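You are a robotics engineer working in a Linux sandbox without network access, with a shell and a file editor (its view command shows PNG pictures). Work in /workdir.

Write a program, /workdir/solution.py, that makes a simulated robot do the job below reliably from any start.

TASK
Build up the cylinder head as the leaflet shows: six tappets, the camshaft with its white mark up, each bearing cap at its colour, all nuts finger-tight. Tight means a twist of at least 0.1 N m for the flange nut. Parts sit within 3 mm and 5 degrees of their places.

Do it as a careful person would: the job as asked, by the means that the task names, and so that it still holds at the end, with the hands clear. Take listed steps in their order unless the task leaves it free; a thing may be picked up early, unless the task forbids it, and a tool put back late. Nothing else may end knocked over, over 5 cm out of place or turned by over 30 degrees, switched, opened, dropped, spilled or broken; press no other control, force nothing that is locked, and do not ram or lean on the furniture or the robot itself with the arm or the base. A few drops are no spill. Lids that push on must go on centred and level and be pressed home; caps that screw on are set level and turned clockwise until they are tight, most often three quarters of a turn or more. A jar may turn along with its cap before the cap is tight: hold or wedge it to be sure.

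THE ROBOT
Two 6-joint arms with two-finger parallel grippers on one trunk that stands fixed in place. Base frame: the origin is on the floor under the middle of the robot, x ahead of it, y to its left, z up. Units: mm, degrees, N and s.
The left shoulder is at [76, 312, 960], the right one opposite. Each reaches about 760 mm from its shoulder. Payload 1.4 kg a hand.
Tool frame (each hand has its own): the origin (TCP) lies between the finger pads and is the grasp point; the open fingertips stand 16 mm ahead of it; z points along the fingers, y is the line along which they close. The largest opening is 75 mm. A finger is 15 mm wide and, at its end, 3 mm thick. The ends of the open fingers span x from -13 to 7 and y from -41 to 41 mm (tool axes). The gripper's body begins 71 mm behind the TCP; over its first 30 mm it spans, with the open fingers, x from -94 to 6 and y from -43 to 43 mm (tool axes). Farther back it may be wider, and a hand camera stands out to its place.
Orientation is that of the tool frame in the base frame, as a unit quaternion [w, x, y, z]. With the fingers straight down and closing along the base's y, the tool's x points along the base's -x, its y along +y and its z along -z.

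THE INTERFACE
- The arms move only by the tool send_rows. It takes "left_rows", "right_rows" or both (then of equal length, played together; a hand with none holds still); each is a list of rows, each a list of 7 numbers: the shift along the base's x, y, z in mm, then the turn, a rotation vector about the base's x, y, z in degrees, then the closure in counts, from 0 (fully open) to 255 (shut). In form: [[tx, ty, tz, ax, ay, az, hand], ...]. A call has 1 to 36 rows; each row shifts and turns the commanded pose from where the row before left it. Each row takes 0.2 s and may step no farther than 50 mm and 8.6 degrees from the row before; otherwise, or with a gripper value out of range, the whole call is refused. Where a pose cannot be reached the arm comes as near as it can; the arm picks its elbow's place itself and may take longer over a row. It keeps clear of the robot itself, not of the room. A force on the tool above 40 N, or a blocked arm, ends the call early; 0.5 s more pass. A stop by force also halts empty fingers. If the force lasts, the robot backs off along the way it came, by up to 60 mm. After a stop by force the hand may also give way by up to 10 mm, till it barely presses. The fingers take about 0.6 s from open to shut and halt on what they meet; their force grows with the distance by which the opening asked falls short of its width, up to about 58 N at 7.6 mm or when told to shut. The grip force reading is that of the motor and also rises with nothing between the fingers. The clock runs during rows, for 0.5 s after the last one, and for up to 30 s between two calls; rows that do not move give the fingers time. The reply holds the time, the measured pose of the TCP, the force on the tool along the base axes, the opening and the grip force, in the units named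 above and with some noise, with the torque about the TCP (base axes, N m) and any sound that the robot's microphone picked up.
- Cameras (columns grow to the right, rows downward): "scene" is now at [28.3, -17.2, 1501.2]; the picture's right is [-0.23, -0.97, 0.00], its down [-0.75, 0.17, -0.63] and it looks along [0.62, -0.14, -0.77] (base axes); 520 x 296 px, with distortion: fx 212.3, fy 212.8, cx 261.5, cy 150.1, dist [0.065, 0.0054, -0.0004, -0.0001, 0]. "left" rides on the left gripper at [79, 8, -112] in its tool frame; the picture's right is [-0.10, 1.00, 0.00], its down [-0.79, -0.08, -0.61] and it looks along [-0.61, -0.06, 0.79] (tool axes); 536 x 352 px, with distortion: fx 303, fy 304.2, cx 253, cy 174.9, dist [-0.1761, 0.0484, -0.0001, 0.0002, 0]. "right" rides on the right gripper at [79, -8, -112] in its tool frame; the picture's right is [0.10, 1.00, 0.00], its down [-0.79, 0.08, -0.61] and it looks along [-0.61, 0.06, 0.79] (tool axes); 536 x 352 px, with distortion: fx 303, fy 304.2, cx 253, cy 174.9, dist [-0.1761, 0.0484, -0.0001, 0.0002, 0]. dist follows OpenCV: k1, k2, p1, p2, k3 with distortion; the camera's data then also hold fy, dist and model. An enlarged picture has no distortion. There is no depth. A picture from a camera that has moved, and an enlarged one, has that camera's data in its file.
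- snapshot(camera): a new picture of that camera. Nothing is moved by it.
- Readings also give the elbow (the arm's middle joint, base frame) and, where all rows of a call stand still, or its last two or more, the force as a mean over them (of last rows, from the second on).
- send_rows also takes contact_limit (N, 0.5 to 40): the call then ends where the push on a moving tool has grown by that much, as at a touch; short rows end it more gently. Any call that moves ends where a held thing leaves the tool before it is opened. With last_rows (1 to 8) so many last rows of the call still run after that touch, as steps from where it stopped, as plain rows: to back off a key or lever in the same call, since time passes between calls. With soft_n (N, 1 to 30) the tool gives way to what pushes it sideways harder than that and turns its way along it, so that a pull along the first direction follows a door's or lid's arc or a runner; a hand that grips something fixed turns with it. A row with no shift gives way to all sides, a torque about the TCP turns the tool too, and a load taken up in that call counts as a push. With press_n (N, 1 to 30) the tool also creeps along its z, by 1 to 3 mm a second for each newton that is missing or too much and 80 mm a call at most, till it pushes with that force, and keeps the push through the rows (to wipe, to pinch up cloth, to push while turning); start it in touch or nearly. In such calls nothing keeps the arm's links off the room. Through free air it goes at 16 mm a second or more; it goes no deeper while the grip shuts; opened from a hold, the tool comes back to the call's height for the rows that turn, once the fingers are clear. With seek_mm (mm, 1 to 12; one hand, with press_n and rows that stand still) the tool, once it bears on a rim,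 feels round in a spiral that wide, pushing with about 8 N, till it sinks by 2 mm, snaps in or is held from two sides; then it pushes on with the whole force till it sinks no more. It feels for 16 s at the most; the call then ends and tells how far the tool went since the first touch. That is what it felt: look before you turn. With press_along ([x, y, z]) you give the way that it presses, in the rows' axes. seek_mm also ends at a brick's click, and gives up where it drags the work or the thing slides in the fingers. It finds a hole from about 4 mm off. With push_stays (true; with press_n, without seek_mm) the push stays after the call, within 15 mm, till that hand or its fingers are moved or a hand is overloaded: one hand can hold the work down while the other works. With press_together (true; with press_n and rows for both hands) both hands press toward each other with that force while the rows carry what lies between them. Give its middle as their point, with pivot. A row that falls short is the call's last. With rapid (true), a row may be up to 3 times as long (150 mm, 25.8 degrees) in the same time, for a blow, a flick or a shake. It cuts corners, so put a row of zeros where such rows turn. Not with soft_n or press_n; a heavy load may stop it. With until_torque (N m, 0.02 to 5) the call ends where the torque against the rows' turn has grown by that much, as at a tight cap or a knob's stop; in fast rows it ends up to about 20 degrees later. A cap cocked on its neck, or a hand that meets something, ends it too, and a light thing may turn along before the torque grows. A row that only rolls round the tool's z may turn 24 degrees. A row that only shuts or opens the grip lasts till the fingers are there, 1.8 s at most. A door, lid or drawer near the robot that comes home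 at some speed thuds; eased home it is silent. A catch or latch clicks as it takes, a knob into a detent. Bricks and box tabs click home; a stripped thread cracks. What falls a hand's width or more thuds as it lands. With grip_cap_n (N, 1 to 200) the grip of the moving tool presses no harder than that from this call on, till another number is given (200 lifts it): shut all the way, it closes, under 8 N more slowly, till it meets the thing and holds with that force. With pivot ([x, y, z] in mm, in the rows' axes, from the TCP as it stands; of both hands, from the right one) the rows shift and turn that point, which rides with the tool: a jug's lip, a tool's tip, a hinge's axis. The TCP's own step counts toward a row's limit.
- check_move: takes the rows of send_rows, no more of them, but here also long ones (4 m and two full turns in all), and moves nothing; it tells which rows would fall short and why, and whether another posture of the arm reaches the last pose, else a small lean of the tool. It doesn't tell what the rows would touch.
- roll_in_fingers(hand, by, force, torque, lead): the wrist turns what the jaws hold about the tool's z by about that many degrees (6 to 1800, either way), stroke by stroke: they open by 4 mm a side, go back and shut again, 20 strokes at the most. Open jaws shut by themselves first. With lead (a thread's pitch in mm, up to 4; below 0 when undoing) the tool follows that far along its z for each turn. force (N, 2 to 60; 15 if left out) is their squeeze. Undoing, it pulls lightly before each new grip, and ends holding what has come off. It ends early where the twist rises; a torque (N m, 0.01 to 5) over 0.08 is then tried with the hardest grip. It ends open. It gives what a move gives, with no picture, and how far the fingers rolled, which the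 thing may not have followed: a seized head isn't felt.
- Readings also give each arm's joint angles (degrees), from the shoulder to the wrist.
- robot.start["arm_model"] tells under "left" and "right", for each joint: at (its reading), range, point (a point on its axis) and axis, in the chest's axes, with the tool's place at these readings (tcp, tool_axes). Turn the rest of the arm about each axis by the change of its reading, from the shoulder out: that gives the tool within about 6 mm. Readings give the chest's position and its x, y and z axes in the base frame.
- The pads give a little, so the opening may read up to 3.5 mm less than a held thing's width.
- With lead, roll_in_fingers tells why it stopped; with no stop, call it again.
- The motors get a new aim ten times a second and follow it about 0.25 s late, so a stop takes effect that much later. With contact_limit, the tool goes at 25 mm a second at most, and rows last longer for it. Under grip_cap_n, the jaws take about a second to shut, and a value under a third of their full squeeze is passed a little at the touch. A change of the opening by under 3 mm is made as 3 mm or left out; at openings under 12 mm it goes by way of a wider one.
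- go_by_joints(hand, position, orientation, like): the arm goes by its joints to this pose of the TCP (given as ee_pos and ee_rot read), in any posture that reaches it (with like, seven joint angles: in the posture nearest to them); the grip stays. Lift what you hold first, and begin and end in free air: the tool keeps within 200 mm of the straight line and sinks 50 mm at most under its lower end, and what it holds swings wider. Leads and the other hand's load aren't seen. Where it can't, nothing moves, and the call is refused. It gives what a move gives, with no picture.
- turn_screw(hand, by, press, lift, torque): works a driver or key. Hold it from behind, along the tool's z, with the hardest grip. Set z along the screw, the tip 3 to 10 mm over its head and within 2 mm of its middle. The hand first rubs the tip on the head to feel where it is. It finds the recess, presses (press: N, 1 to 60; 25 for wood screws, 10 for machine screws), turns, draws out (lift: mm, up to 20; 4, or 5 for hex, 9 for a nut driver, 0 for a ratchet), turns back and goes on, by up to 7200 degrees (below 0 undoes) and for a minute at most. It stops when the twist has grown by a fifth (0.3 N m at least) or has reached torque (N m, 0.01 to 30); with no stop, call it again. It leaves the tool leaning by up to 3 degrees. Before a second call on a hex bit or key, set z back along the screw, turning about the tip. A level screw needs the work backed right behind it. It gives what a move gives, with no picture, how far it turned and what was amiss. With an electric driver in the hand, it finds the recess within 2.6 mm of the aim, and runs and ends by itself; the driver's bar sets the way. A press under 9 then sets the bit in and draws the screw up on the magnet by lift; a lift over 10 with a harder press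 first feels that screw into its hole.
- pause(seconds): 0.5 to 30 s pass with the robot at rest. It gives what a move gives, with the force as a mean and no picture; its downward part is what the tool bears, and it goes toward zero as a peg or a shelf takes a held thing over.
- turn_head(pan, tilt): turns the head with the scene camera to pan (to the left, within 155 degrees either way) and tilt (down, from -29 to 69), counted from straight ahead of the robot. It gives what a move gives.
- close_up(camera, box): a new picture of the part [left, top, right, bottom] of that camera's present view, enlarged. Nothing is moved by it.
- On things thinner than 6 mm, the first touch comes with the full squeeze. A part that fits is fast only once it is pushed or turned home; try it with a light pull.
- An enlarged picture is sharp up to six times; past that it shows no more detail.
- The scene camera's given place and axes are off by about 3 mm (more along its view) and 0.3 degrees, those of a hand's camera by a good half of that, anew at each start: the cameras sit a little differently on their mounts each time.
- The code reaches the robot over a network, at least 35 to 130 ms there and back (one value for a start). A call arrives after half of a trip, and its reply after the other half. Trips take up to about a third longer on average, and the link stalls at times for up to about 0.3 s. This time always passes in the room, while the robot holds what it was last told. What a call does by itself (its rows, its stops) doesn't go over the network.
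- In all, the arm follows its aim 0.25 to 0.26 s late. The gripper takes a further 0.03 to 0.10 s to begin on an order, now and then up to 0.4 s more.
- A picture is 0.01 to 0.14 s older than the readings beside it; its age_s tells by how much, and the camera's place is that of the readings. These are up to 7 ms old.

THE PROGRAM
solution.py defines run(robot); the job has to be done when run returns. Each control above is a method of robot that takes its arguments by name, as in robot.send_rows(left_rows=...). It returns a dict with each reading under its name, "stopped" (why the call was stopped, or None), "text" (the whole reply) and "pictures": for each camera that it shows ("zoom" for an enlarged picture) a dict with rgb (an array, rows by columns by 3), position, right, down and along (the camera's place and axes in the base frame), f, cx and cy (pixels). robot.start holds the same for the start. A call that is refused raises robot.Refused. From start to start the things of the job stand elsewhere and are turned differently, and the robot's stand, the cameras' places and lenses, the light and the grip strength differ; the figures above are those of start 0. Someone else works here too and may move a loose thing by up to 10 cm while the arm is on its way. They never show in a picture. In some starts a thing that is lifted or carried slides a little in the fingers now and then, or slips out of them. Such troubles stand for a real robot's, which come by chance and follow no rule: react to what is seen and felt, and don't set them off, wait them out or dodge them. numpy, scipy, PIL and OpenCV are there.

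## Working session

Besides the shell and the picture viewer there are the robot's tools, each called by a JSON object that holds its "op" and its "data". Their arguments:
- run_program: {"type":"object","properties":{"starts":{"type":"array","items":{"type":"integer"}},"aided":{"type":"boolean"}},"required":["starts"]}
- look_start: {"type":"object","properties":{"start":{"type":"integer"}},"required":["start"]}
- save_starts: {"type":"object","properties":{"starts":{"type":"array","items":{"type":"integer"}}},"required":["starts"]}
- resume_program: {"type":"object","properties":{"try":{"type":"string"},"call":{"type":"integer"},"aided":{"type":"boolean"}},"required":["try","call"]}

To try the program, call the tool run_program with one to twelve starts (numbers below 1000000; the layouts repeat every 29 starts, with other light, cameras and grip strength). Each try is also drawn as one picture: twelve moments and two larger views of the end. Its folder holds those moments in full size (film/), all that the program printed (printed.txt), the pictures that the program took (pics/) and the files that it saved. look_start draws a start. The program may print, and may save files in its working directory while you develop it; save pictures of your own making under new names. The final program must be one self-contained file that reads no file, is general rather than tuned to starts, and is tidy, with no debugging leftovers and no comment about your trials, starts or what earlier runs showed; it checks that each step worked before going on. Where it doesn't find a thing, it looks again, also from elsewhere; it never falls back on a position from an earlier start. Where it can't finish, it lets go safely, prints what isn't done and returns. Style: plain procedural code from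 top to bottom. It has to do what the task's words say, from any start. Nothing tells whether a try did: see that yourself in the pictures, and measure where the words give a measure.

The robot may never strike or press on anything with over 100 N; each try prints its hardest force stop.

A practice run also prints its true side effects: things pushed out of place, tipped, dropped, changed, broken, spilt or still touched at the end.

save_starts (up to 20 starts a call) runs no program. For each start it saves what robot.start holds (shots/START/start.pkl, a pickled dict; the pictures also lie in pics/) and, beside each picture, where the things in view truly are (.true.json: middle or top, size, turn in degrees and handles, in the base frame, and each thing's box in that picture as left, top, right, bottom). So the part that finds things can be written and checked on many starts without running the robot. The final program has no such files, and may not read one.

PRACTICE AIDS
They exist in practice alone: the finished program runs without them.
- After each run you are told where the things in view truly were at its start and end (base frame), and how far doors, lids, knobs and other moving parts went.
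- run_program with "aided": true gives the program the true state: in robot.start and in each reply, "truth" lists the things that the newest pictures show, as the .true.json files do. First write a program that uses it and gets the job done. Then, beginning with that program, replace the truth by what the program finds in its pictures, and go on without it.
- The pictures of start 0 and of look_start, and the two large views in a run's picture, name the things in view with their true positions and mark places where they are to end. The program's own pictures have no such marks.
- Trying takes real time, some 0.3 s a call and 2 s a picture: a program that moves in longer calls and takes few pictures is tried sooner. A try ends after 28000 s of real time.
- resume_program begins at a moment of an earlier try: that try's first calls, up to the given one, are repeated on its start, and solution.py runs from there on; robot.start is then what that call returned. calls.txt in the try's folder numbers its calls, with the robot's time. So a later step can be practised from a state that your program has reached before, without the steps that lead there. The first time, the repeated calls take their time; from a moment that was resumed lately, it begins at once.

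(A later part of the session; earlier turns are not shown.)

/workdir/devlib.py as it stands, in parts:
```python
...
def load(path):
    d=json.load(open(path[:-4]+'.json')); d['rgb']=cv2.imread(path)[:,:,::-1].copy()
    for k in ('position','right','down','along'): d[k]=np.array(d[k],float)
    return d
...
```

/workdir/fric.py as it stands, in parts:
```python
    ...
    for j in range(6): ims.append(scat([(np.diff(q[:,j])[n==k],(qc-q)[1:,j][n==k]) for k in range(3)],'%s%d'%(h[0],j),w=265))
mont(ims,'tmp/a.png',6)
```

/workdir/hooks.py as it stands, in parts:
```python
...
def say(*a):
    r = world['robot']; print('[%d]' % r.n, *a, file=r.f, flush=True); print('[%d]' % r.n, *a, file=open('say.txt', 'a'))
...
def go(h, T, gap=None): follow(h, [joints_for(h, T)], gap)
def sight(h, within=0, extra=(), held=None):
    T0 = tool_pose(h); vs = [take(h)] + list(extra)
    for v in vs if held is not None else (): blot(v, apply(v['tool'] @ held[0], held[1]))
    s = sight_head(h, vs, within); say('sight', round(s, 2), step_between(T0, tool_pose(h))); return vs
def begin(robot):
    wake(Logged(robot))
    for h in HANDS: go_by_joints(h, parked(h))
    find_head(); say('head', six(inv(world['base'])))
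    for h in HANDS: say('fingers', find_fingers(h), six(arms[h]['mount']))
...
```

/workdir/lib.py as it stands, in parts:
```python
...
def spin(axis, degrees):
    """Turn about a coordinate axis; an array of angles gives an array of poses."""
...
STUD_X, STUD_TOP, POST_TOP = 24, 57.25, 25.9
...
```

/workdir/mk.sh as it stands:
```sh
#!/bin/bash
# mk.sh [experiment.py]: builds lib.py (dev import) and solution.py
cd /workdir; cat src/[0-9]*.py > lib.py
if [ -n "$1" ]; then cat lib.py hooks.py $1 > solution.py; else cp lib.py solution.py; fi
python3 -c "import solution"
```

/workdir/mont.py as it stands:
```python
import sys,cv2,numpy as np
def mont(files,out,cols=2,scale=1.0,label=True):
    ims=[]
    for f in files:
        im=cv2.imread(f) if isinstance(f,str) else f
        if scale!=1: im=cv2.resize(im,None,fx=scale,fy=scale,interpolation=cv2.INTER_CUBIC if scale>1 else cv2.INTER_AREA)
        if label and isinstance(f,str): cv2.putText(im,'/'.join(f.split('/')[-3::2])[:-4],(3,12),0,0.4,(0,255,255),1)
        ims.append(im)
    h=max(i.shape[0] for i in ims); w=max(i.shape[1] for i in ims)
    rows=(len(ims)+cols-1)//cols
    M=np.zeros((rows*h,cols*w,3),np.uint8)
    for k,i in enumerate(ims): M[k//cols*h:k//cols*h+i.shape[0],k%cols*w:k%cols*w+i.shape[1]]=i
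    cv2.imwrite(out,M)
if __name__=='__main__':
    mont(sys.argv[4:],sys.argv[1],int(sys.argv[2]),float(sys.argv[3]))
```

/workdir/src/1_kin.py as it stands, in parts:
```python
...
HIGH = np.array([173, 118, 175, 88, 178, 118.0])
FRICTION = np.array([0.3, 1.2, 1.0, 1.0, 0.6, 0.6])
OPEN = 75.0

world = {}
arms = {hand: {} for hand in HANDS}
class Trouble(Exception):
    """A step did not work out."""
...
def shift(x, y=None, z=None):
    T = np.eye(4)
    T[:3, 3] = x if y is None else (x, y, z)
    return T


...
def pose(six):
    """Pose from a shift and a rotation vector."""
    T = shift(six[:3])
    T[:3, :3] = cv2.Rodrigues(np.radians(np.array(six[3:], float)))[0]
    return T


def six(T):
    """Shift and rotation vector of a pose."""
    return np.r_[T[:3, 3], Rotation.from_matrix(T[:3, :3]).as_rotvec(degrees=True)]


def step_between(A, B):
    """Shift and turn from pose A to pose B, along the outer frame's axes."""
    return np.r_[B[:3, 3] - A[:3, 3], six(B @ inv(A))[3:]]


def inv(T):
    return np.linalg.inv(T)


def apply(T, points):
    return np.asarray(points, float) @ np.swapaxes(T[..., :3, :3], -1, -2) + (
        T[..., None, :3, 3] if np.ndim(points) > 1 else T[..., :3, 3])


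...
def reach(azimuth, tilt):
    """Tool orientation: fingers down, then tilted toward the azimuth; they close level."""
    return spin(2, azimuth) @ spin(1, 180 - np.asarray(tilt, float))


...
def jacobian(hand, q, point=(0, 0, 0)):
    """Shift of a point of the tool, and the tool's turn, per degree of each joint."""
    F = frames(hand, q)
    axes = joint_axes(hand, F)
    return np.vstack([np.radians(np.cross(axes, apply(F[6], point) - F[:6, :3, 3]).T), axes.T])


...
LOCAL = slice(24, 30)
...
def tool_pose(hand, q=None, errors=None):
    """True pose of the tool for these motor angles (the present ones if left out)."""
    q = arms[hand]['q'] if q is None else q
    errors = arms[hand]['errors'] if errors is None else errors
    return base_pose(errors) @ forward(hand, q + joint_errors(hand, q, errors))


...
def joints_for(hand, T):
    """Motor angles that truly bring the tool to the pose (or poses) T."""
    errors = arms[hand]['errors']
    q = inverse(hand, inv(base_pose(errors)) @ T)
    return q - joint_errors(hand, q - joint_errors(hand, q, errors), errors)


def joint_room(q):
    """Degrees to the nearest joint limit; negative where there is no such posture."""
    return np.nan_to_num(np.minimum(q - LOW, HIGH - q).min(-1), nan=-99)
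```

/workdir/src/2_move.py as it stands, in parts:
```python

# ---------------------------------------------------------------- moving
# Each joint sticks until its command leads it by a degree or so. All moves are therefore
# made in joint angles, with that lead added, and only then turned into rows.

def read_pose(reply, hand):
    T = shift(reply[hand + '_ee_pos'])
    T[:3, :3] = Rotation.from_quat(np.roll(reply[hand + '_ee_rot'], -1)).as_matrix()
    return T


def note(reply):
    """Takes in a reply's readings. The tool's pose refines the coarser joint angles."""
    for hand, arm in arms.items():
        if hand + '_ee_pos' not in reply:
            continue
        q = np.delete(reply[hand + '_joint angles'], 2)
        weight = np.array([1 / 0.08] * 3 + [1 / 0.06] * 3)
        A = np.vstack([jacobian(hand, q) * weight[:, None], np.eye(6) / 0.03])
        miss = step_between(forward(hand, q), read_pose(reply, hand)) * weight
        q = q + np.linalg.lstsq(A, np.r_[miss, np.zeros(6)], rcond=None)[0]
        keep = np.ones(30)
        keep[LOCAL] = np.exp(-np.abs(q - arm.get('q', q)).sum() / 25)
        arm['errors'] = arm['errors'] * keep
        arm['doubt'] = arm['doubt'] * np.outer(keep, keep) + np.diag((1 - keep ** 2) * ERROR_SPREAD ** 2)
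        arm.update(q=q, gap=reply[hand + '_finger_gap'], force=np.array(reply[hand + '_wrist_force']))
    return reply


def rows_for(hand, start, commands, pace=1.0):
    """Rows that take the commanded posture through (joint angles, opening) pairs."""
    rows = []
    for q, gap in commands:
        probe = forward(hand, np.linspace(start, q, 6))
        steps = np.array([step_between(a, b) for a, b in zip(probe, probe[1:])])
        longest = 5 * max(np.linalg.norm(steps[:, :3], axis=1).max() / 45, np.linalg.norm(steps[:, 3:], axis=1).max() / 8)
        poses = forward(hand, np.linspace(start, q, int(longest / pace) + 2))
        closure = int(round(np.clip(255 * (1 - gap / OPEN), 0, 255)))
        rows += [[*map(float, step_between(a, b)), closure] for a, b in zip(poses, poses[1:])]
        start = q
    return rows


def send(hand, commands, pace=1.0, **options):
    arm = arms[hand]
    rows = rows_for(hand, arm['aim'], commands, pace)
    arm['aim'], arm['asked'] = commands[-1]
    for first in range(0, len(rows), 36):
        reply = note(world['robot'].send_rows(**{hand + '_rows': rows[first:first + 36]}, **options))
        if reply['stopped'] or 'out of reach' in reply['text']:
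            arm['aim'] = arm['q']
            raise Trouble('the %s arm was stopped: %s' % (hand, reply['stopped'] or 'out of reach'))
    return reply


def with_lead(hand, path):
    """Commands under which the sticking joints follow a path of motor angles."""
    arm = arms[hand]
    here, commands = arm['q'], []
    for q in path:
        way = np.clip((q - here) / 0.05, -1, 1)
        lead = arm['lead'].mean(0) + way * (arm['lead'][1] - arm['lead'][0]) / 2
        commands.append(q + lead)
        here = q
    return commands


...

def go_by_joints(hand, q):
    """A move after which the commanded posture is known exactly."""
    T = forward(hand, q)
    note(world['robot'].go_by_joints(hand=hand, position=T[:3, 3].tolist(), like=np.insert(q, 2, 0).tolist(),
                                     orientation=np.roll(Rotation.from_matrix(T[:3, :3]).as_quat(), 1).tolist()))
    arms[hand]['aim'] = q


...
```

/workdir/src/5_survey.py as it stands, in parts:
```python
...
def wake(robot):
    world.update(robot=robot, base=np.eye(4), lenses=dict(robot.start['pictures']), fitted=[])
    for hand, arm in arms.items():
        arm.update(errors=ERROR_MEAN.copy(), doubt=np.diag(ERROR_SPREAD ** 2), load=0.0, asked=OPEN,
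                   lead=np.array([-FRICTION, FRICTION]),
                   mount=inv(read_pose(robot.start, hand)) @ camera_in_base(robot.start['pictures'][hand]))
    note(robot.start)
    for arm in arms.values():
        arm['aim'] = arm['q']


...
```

```bash
cd /workdir && python3 - <<'E'
s=open('src/1_kin.py').read()
s=s.replace("FRICTION = np.array([0.3, 1.2, 1.0, 1.0, 0.6, 0.6])\n","")
open('src/1_kin.py','w').write(s)
s=open('src/2_move.py').read()
head='''

# ---------------------------------------------------------------- moving
# Each joint is a spring that sticks until its command leads it by a degree or so. All
# moves are therefore made in joint angles, with that lead added, and only then turned
# into rows. The smallest steps are made by short kicks.

STIFFNESS = np.array([1.4, 1.4, 1.4, 0.175, 0.175, 0.175])
LEAD = np.array([0.3, 1.45, 0.6, 0.7, 0.65, 0.5])
KICK = np.array([0.75, 2.2, 1.2, 1.1, 1.2, 0.8])
BACKLASH = np.array([0.15, 0, 0, 0, 0.12, 0.1])


'''
s=head+s[s.index('def read_pose'):]
s=s.replace("""        keep = np.ones(30)
        keep[LOCAL] = np.exp(-np.abs(q - arm.get('q', q)).sum() / 25)
""","""        q = np.clip(arm.get('q', q), q - BACKLASH, q + BACKLASH)
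        keep = np.ones(30)
        keep[LOCAL] = np.exp(-np.abs(q - arm.get('q', q)).sum() / 12)
""")
a=s.index('def with_lead'); b=s.index('def go_by_joints')
s=s[:a]+'''def lead_for(hand, q, force, point):
    """The lead with which the joints exert a force (N) at a point of the tool."""
    return np.degrees(jacobian(hand, q, point)[:3].T @ force) / 1000 / STIFFNESS


def resting(hand, q):
    """The command that holds a posture with no joint about to slip."""
    arm = arms[hand]
    return q + arm['lead'].mean(0) + lead_for(hand, q, (0, 0, 9.81 * arm['load']), arm['load_at'])


def follow(hand, path, gap=None, free=True, rest=1, push=0):
    """Follows a path of motor angles; in free air it also learns each joint's lead."""
    arm = arms[hand]
    if (joint_room(np.array(path)) < 1).any():
        raise Trouble('the %s arm cannot reach that far' % hand)
    ways = np.diff([arm['q']] + list(path), axis=0)
    commands = [resting(hand, q) + np.clip(way / 0.05, -1, 1) * (arm['lead'][1] - arm['lead'][0]) / 2 + push
                for q, way in zip(path, ways)]
    send(hand, [(q, arm['asked'] if gap is None else gap) for q in commands + commands[-1:] * rest])
    for j in np.flatnonzero(np.abs(ways[-3:].sum(0)) > 1.5) if free else ():
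        arm['lead'][int(ways[-1, j] > 0), j] += np.clip(0.3 * (path[-1][j] - arm['q'][j]), -0.25, 0.25)
    usual = np.array([-LEAD, LEAD])
    arm['lead'] = np.clip(arm['lead'], usual - 0.9 * LEAD, usual + 0.9 * LEAD)


def straight(start, end, stride):
    """Poses along the straight way to `end`, at most `stride` mm apart."""
    step = step_between(start, end)
    n = int(max(np.linalg.norm(step[:3]), 6 * np.linalg.norm(step[3:])) / stride) + 1
    return np.array([shift(start[:3, 3]) @ pose(step * k / n) @ shift(-start[:3, 3]) @ start for k in range(1, n + 1)])


def line(hand, T, stride=20, **options):
    """Moves the tool along a straight line to the pose T."""
    follow(hand, list(joints_for(hand, straight(tool_pose(hand), T, stride))), **options)


def nudge(hand, change):
    """Turns the joints by small angles: the smallest by a kick, whose size is learned."""
    arm = arms[hand]
    q, way, side = arm['q'], np.sign(change), (change > 0).astype(int)
    kicked = (change != 0) & (np.abs(change) < 0.7)
    centre = resting(hand, q + change * ~kicked)
    held = centre + ~kicked * way * (arm['lead'][1] - arm['lead'][0]) / 2
    kick = kicked * way * (arm['kick'][side, range(6)] + np.abs(change) / 0.42)
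    commands = [held + kick, held] + [held, held] * bool((change * ~kicked).any()) + [centre]
    send(hand, [(command, arm['asked']) for command in commands])
    for j in np.flatnonzero(kicked):
        short = way[j] * (q + change - arm['q'])[j]
        arm['kick'][side[j], j] = np.clip(arm['kick'][side[j], j] + 0.8 * short, 0.4 * KICK[j], 2 * KICK[j])


def miss_at(hand, T, point, glide):
    """What a point of the tool lacks to its place in pose T, and how the joints mend that.

    With `glide`, the height apart, it is what would be lacking after the shoulder alone
    had brought the point down."""
    miss = step_between(tool_pose(hand) @ shift(point), T @ shift(point))
    J = np.kron(np.eye(2), world['base'][:3, :3]) @ jacobian(hand, arms[hand]['q'], point)
    slide = np.eye(6) - glide * np.outer(J[:, 1] / J[2, 1] * (1, 1, 0, 1, 1, 1), (0, 0, 1, 0, 0, 0))
    return slide @ miss, slide @ J


def settle(hand, T, slack, point=(0, 0, 0), hover=0, tries=8):
    """Nudges as few joints as will do till the tool is at pose T, or hovers that high over it.

    `slack` is what is allowed along each axis and about each. Returns the miss in slacks."""
    jitter = np.array([0.25, 0.3, 0.5, 0.08, 0.08, 0.08])
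    slack = np.array(slack, float)
    for attempt in range(tries + 1):
        miss, J = miss_at(hand, T, point, hover > 0)
        miss, J = (miss + (0, 0, hover, 0, 0, 0)) / slack, J / slack[:, None]
        if np.linalg.norm(miss) < 1 or attempt == tries:
            return np.linalg.norm(miss)
        options = []
        for used in np.array(list(itertools.product((False, True), repeat=6)))[1:]:
            change = np.zeros(6)
            change[used] = np.linalg.lstsq(J[:, used], miss, rcond=None)[0]
            cost = ((J @ change - miss) ** 2).sum() + ((J * used * (jitter + 0.05 * np.abs(change))) ** 2).sum()
            options.append((cost, change))
        nudge(hand, min(options, key=lambda option: option[0])[1])


'''+s[b:]
s=s.replace("def rows_for(hand, start, commands, pace=1.0):","def rows_for(hand, start, commands):").replace("int(longest / pace) + 2","int(longest) + 2").replace("def send(hand, commands, pace=1.0, **options):","def send(hand, commands, **options):").replace("commands, pace)\n    arm['aim'], arm","commands)\n    arm['aim'], arm")
open('src/2_move.py','w').write(s)
s=open('src/5_survey.py').read()
s=s.replace("load=0.0, asked=OPEN,\n                   lead=np.array([-FRICTION, FRICTION]),","load=0.0, load_at=np.zeros(3), asked=OPEN,\n                   lead=np.array([-LEAD, LEAD]), kick=np.array([KICK, KICK]),")
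open('src/5_survey.py','w').write(s)
E
cat > exp_f.py <<'E'
def run(robot):
    begin(robot); h = 'left'; r = world['robot']; arm = arms[h]; data = []
    print(r.check_move(left_rows=[[0, -400, -100, 0, 0, 0, 0], [-150, -100, 0, 0, 0, 0, 0], [700, 0, 0, 0, 0, 0, 0]]), file=r.f)
    for p, az, tilt, w in (((-70, 70, 110), -25, 15, 45), ((-40, 60, 90), -60, 15, 10), ((-30, 110, 90), 0, 0, 6)):
        go(h, shift(p) @ reach(az, tilt), 0); sight(h, w)
    S = np.array([-24, 80, STUD_TOP])
    def probe(tag, R, at, way):
        T = shift(S) @ R @ shift(-np.array(at, float)); line(h, T, 10, free=False)
        for k in range(2): line(h, T @ shift(np.array(way) * 14.0), 4, free=False, rest=2) if k == 0 else None
        q = arm['q']; sight(h); p = apply(inv(tool_pose(h)), S); say(tag, at, p, six(inv(T) @ tool_pose(h))[3:], arm['aim'] - arm['q']); data.append((tag, at, tool_pose(h)))
        line(h, T, 10, free=False)
    R = reach(0, 0)
    for x in (2, -8, -18, -28):
        line(h, shift(S) @ R @ shift(-x, 20, -30))
        for z, y in ((4, 11), (-6, 13), (-14, 16), (-22, 20), (-29, 23), (-36, 26)): 
            if x > -17 + z * .7 - 4: probe('face', R, (x, -y, z), (0, -1, 0))
        line(h, shift(0, 0, 50) @ tool_pose(h))
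    line(h, shift(S) @ R @ shift(30, 0, -30))
    for z, x in ((4, -23), (-6, -30), (-14, -36), (-22, -42), (-29, -47), (-36, -53)): probe('back', R, (x, -2, z), (-1, 0, 0))
    line(h, shift(0, 0, 70) @ tool_pose(h)); R = reach(-90, 15)
    go(h, shift(S) @ R @ shift(-20, 0, -40)); sight(h, 5)
    for z in (4, -6, -14, -22, -29, -36): probe('front', R, (17, 2, z), (1, 0, 0))
    line(h, shift(0, 0, 70) @ tool_pose(h))
    pickle.dump(data, open('id.pkl', 'wb'))
E
./mk.sh exp_f.py
```

```text
(no output)
```

{"op": "run_program", "data": {"starts": [2]}}

```text
start 2: the program ran to its end; ended at 169 s after 164 calls; force stops 0; side effects: none; picture: runs/014_start2/film.png
truly, at the start (base frame, mm): bucket tappet middle [380.0, 216.0, 752.0], turned -10.0 degrees; bucket tappet middle [391.0, 313.0, 752.0], turned -40.0 degrees; bucket tappet middle [323.0, 373.0, 752.0], turned 35.0 degrees; bucket tappet middle [429.0, 257.0, 752.0], turned -99.0 degrees; bucket tappet middle [588.0, 260.0, 752.0], turned 17.0 degrees; bucket tappet middle [505.0, 313.0, 752.0], turned 106.0 degrees; camshaft middle [266.0, -230.0, 775.0], turned -97.0 degrees; red-marked bearing cap middle [459.0, -261.0, 749.0], turned -144.0 degrees; yellow-marked bearing cap middle [611.0, -363.0, 749.0], turned 130.0 degrees; blue-marked bearing cap middle [535.0, -219.0, 749.0], turned 164.0 degrees; flange nut middle [278.0, 191.0, 745.0], turned -119.0 degrees; flange nut middle [270.0, 261.0, 745.0], turned -46.0 degrees; flange nut middle [250.0, 357.0, 745.0], turned 82.0 degrees; flange nut middle [237.0, 129.0, 745.0], turned -69.0 degrees; flange nut middle [328.0, 210.0, 745.0], turned 6.0 degrees; flange nut middle [302.0, 312.0, 745.0], turned -121.0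 degrees
truly, at the end (base frame, mm): bucket tappet middle [380.0, 216.0, 752.0], turned -10.0 degrees; bucket tappet middle [391.0, 313.0, 752.0], turned -40.0 degrees; bucket tappet middle [323.0, 373.0, 752.0], turned 35.0 degrees; bucket tappet middle [429.0, 257.0, 752.0], turned -99.0 degrees; bucket tappet middle [588.0, 260.0, 752.0], turned 17.0 degrees; bucket tappet middle [505.0, 313.0, 752.0], turned 106.0 degrees; camshaft middle [266.0, -230.0, 775.0], turned -97.0 degrees; red-marked bearing cap middle [459.0, -261.0, 749.0], turned -144.0 degrees; yellow-marked bearing cap middle [611.0, -363.0, 749.0], turned 130.0 degrees; blue-marked bearing cap middle [535.0, -219.0, 749.0], turned 164.0 degrees; flange nut middle [278.0, 191.0, 745.0], turned -119.0 degrees; flange nut middle [270.0, 261.0, 745.0], turned -46.0 degrees; flange nut middle [250.0, 357.0, 745.0], turned 82.0 degrees; flange nut middle [237.0, 129.0, 745.0], turned -69.0 degrees; flange nut middle [328.0, 210.0, 745.0], turned 6.0 degrees; flange nut middle [302.0, 312.0, 745.0], turned -121.0 degrees
```

```bash
cd /workdir && grep -v sight runs/014_start2/say.txt | cut -c1-200; grep -n "^{" runs/014_start2/log.txt | cut -c1-1200; tail -5 runs/014_start2/printed.txt
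```

```text
[6] head [478.95   0.   832.83   0.06  -0.15  -0.32]
[7] fingers True [  80.02    6.5  -113.02  -28.49  -31.28   91.72]
[8] fingers True [  78.47   -7.82 -114.91  -30.49  -27.68   81.1 ]
[19] face (2, -11, 4) [ 3.63 -7.91  4.6 ] [-1.39  0.38 -0.66] [ 1.    1.21 -0.79 -0.28 -0.64  0.97]
[23] face (2, -13, -6) [  1.28 -10.32  -8.14] [-1.    0.71 -0.44] [ 1.15  1.97 -2.88  0.82 -0.42  1.27]
[27] face (2, -16, -14) [  2.57 -12.25 -14.43] [-0.94  0.62 -0.74] [ 1.18  1.59 -1.74  0.13 -0.78  0.98]
[31] face (2, -20, -22) [  3.45 -15.15 -21.71] [-0.54  0.67 -0.39] [ 1.22  1.24 -0.93 -0.18 -0.88  1.35]
[35] face (2, -23, -29) [  1.78 -17.65 -27.82] [-0.65  0.84 -0.47] [ 1.07  1.5  -1.2  -0.37 -0.6   1.13]
[39] face (2, -26, -36) [  1.55 -20.97 -36.58] [-0.87  0.75 -0.57] [ 1.09  1.6  -1.79  0.08 -0.45  0.95]
[45] face (-8, -11, 4) [-5.07 -8.24  3.21] [-1.43  0.32 -0.91] [ 1.16  0.9  -0.6  -0.3  -1.12  0.79]
[49] face (-8, -13, -6) [-5.66 -9.58 -4.11] [-1.34  0.32 -0.39] [ 1.13  1.04 -0.24 -0.79 -0.92  1.24]
[53] face (-8, -16, -14) [ -5.97 -11.96 -13.66] [-1.    0.26 -0.45] [ 1.13  1.39 -1.22  0.01 -1.15  1.24]
[57] face (-8, -20, -22) [ -7.9  -14.6  -20.42] [-1.1   0.44 -0.57] [ 0.93  1.55 -1.24 -0.32 -0.8   0.9 ]
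[61] face (-8, -23, -29) [ -7.03 -17.62 -27.77] [-0.75  0.61 -0.32] [ 1.11  1.34 -0.88 -0.42 -0.72  1.31]
[65] face (-8, -26, -36) [ -5.79 -19.   -34.02] [-0.45  0.16 -0.64] [ 1.09  1.48 -0.98  0.   -0.19  0.89]
[71] face (-18, -11, 4) [-16.64  -8.12   2.15] [-1.44  0.55 -0.57] [ 1.12  1.05 -0.88 -0.36 -0.54  1.05]
[75] face (-18, -13, -6) [-17.78  -9.84  -5.99] [-1.19  0.83 -0.62] [ 1.17  1.23 -0.83 -0.75 -1.08  1.08]
[79] face (-18, -16, -14) [-18.6  -12.33 -14.89] [-1.44  0.65 -0.65] [ 1.01  1.52 -1.43 -0.41 -0.86  0.89]
[83] face (-18, -20, -22) [-16.85 -14.92 -21.38] [-0.79  0.64 -0.49] [ 1.17  1.26 -0.64 -0.54 -0.52  1.16]
[87] face (-18, -23, -29) [-17.99 -17.96 -29.05] [-1.11  0.79 -0.65] [ 1.01  1.32 -0.86 -0.73 -1.08  0.94]
[91] face (-18, -26, -36) [-18.15 -18.6  -36.14] [-0.92  0.59 -0.47] [ 0.87  1.33 -0.89 -0.43  0.08  0.84]
[97] face (-28, -16, -14) [-28.94 -11.93 -13.97] [-0.99  0.94 -0.99] [ 1.13  1.53 -1.39 -0.36 -0.67  0.73]
[101] face (-28, -20, -22) [-27.24 -15.28 -22.24] [-0.5   0.53 -1.08] [ 1.27  1.69 -1.75  0.33 -0.95  0.8 ]
[105] face (-28, -23, -29) [-26.48 -18.   -29.14] [-1.29  0.66 -0.85] [ 1.08  1.01 -0.46 -0.67 -0.79  0.77]
[109] face (-28, -26, -36) [-27.33 -18.59 -34.49] [-0.81  0.45 -0.83] [ 0.87  1.43 -0.83 -0.34 -0.33  0.66]
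[115] back (-23, -2, 4) [-19.31  -0.77   3.81] [-0.51  1.89  0.72] [-0.78  1.5  -1.57 -0.74 -0.15 -0.6 ]
[119] back (-30, -2, -6) [-27.94  -2.31  -5.74] [-0.87  2.39  0.47] [-0.76  1.53 -1.43 -1.47 -0.21 -0.78]
[123] back (-36, -2, -14) [-35.29  -1.55 -14.04] [-0.87  2.78  0.68] [-0.86  1.43 -1.32 -1.85  0.1  -0.72]
[127] back (-42, -2, -22) [-42.85  -1.93 -22.37] [-1.13  3.28  0.82] [-0.9   1.4  -1.22 -2.45  0.32 -0.61]
[131] back (-47, -2, -29) [-47.65  -2.71 -27.98] [-1.54  3.44  0.93] [-0.94  1.27 -0.62 -3.2  -0.1  -0.5 ]
[135] back (-53, -2, -36) [-52.25  -1.45 -32.57] [-0.91  2.82  1.06] [-0.91  1.83 -0.95 -2.59  0.19 -0.36]
[142] front (17, 2, 4) [ 8.1   6.82 -2.41] [ 1.31 -0.38  0.67] [-0.92 -1.77  0.89 -0.73  0.08 -0.63]
[146] front (17, 2, -6) [ 9.35  4.3  -9.22] [ 0.69 -0.91  0.81] [-0.82 -1.45  1.01 -0.46  0.23 -0.53]
[150] front (17, 2, -14) [  9.3    1.23 -19.44] [ 0.27 -0.72  1.19] [-0.87 -1.94  1.33 -0.05 -0.17 -0.31]
[154] front (17, 2, -22) [  9.42   5.76 -26.57] [ 0.9  -0.63  0.95] [-1.04 -1.51  0.85 -0.54  0.06 -0.59]
[158] front (17, 2, -29) [  9.37   6.37 -35.22] [ 1.   -0.74  0.79] [-1.1  -1.55  0.62 -0.19  0.19 -0.77]
[162] front (17, 2, -36) [  9.36   5.31 -41.29] [ 0.77 -0.9   0.97] [-1.02 -1.44  0.57 -0.05  0.23 -0.58]
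13:{'stopped': None, 'text': "left hand would fall short: row 2, 3 (row 2: the arm would meet the robot's body; short by 8.0 mm and 0.0 degrees; no clear posture reaches the last pose from here)", 'left hand would fall short': "row 2, 3 (row 2: the arm would meet the robot's body; short by 8.0 mm and 0.0 degrees; no clear posture reaches the last pose from here)", 'pictures': {}}
```

```bash
cd /workdir
cat > tmp/a.py <<'E'
from dv import *
F=((15,-5.4,5.8,3),(4,-15.2,5.8,4.1),(-6,-24.1,5.8,5.9),(-14,-31.3,5.8,8.2),(-28,-43.7,5.8,13.9),(-36,-51,6,15.2),(-50,-62,7,19),(-70,-80,8,22))
def finger_points(gap):
    z=np.r_[np.arange(15,-60,-1.5)]; back,front,thick=[np.interp(-z,[-s[0] for s in F],[s[k] for s in F]) for k in (1,2,3)]
    return np.vstack([np.c_[back+u*(front-back),s*(gap/2+w*thick),z] for u in np.linspace(0,1,25) for w in (0,.5,1) for s in (-1,1)])
def height(x,y,m):
    h=np.full(x.shape,1.)
    for yb in (0,80):
        dy=np.abs(y-yb); ax=np.abs(x)
        h=np.where((dy<6+m)&(ax<15),np.maximum(h,26-np.sqrt(np.maximum(0,121-(ax+m)**2))),h)
        h=np.where(np.hypot(np.maximum(dy-8.9,0),np.maximum(np.abs(ax-24)-8.9,0))<=m,26,h)
        h=np.where(np.hypot(ax-24,dy)<3.9+m,56.5,h)
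    return h
P=finger_points(25.4)
for m in (1,2):
  print('margin',m,'az:',*['%4d'%a for a in range(-100,101,10)])
  for t in range(-25,56,10):
    row=[]
    for az in range(-100,101,10):
        best=99
        for u in (-3,0,3):
            T=shift(0,20,5.5*(np.cos(np.radians(t))+abs(np.sin(np.radians(t)))))@spin(2,az)@shift(u,0,0)@reach(0,t)@shift(-.3,0,-9.5)
            p=apply(T,P); best=min(best,(height(p[:,0],p[:,1],m)-p[:,2]).max())
        row.append('%4d'%round(best))
    print('%12d'%t,*row)
E
./py tmp/a.py
```

```text
margin 1 az: -100  -90  -80  -70  -60  -50  -40  -30  -20  -10    0   10   20   30   40   50   60   70   80   90  100
         -25   48   38   48   46   45   22   19   19   45   46   48   39   26   20   33   32   30    2   31   32   31
         -15   43   35   43   42   40   22   20   19   40   42   43   37   25   20   21   21   21    1   20   19   20
          -5   40   34   40   37   34   22   20   20   34   37   40   35   25   20   20   12    9    1    6    4    6
           5   33   30   33   30   27   21   20   20   25   30   33   31   22   20   20   14   15    9    1    1    1
          15   23   25   23   16   18   20   19   20   23   23   23   25   20   18   19   17   14   18   17    2   17
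          25   12   13   12   10   15   18   18   20   25   23   20   18   19   18   19   18   14   18   25   23   25
          35    1    1    1    3   12   17   17   19   25   31   26   22   22   17   18   19   18   21   28   31   28
          45   11    1   11    1    1   16   16   20   24   36   33   30   28   17   19   20   28   30   33   36   33
          55   19   18   19    1   16   19   20   20   23   41   39   38   36   18   18   20   36   38   39   41   39
margin 2 az: -100  -90  -80  -70  -60  -50  -40  -30  -20  -10    0   10   20   30   40   50   60   70   80   90  100
         -25   48   42   48   47   46   24   24   23   45   47   48   44   29   25   34   32   30    4   31   33   31
         -15   44   40   44   43   41   25   24   24   41   43   44   42   28   25   25   24   21    1   23   22   23
          -5   40   38   40   39   36   25   25   25   36   37   40   40   27   26   25   25   15    1    8    6    8
           5   35   35   35   31   27   25   25   26   27   30   35   35   24   25   25   23   18   15    1    1    1
          15   25   27   25   20   21   23   24   25   25   25   25   27   23   24   24   20   17   22   20    4   20
          25   14   15   14   18   19   22   23   22   28   24   23   21   21   23   24   21   16   22   28   25   28
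          35    6    1    6   16   20   21   23   22   28   32   27   23   23   22   24   20   20   22   32   32   32
          45   11    1   11   12   18   20   23   22   27   37   34   31   29   21   23   21   29   31   35   37   35
          55   21   19   21    1   17   20   23   22   26   42   40   38   37   21   23   21   37   38   40   42   40
```

```bash
cd /workdir && ls runs/014_start2/film | head -20; python3 -c "
import cv2; im=cv2.imread('runs/014_start2/film.png'); print(im.shape)"
```

```text
00_0s.png
01_14s.png
02_31s.png
03_42s.png
04_60s.png
05_72s.png
06_90s.png
07_101s.png
08_122s.png
09_136s.png
10_160s.png
11_169s.png
(1000, 1280, 3)
```

View /workdir/runs/014_start2/film.png

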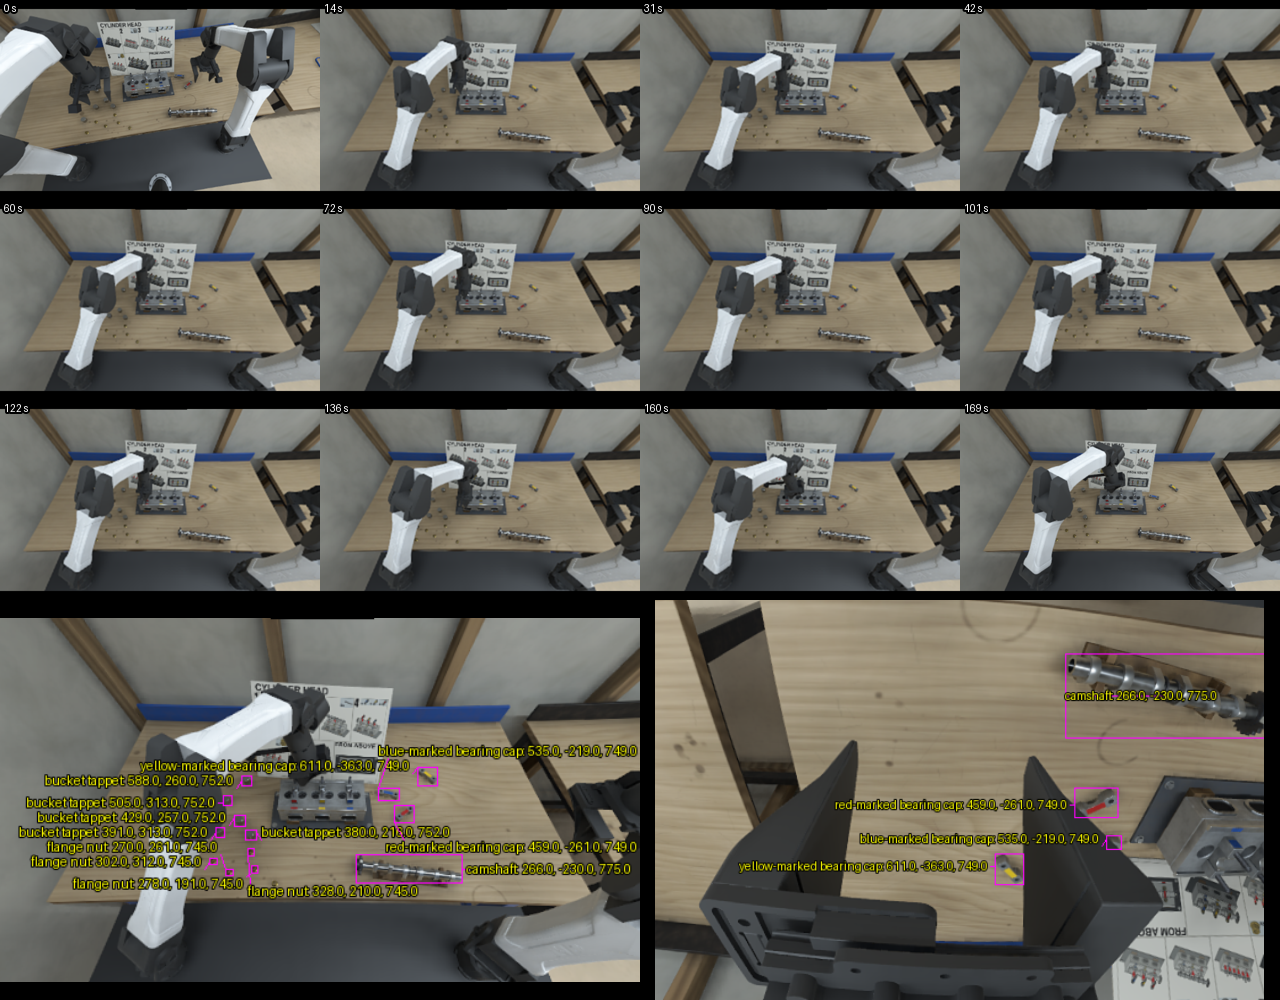

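```bash
cd /workdir && cat > tmp/a.py <<'E'
from dv import *
for f in sorted(glob.glob('runs/007_start16/my/*.pkl')):
    d=pickle.load(open(f,'rb'))
    print(f[-7:-4], list(d.keys()) if f.endswith(('004.pkl')) else '', d.get('tag') if isinstance(d,dict) else type(d), end='; ')
d=pickle.load(open(f,'rb')); print(d.keys())
E
./py tmp/a.py; ./py - <<'E'
from dv import *
print(json.load(open('shots/2/pics/000_scene.true.json'))['things'][6])
E
```

```text
004 ['position', 'right', 'down', 'along', 'f', 'cx', 'cy', 'fy', 'dist', 'model', 'age_s', 'rgb', 'cam', 'read', 'tag'] ; 005  scenehead; 008  head; 009  head; 010  head; 012  head; 013  head; 014  head; 016  head; 017  head; 018  head; 020  head; 021  head; 
{'name': 'camshaft', 'centre': [266.0, -230.0, 775.0], 'size': [271.0, 55.0, 55.0], 'yaw': -97.0, 'tilt': 0, 'foot_top_z': [747.0, 803.0], 'box': [273, 160, 353, 176]}
```

```bash
cd /workdir && cat > tmp/a.py <<'E'
from dv import *
ims=[]
for f in sorted(glob.glob('runs/007_start16/my/*.pkl')):
    d=pickle.load(open(f,'rb'))
    if 'part' in str(d['tag']) or 'cam' in str(d['tag']):
        im=np.ascontiguousarray(np.asarray(d['rgb'],'u1')[::-1,::-1,::-1]); cv2.putText(im,f[-7:-4]+d['cam'],(4,16),0,.6,(0,255,255),1); ims.append(im)
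print(len(ims)); mont(ims[-12:],'tmp/a.png',3,.95)
E
./py tmp/a.py
```

```text
32
```

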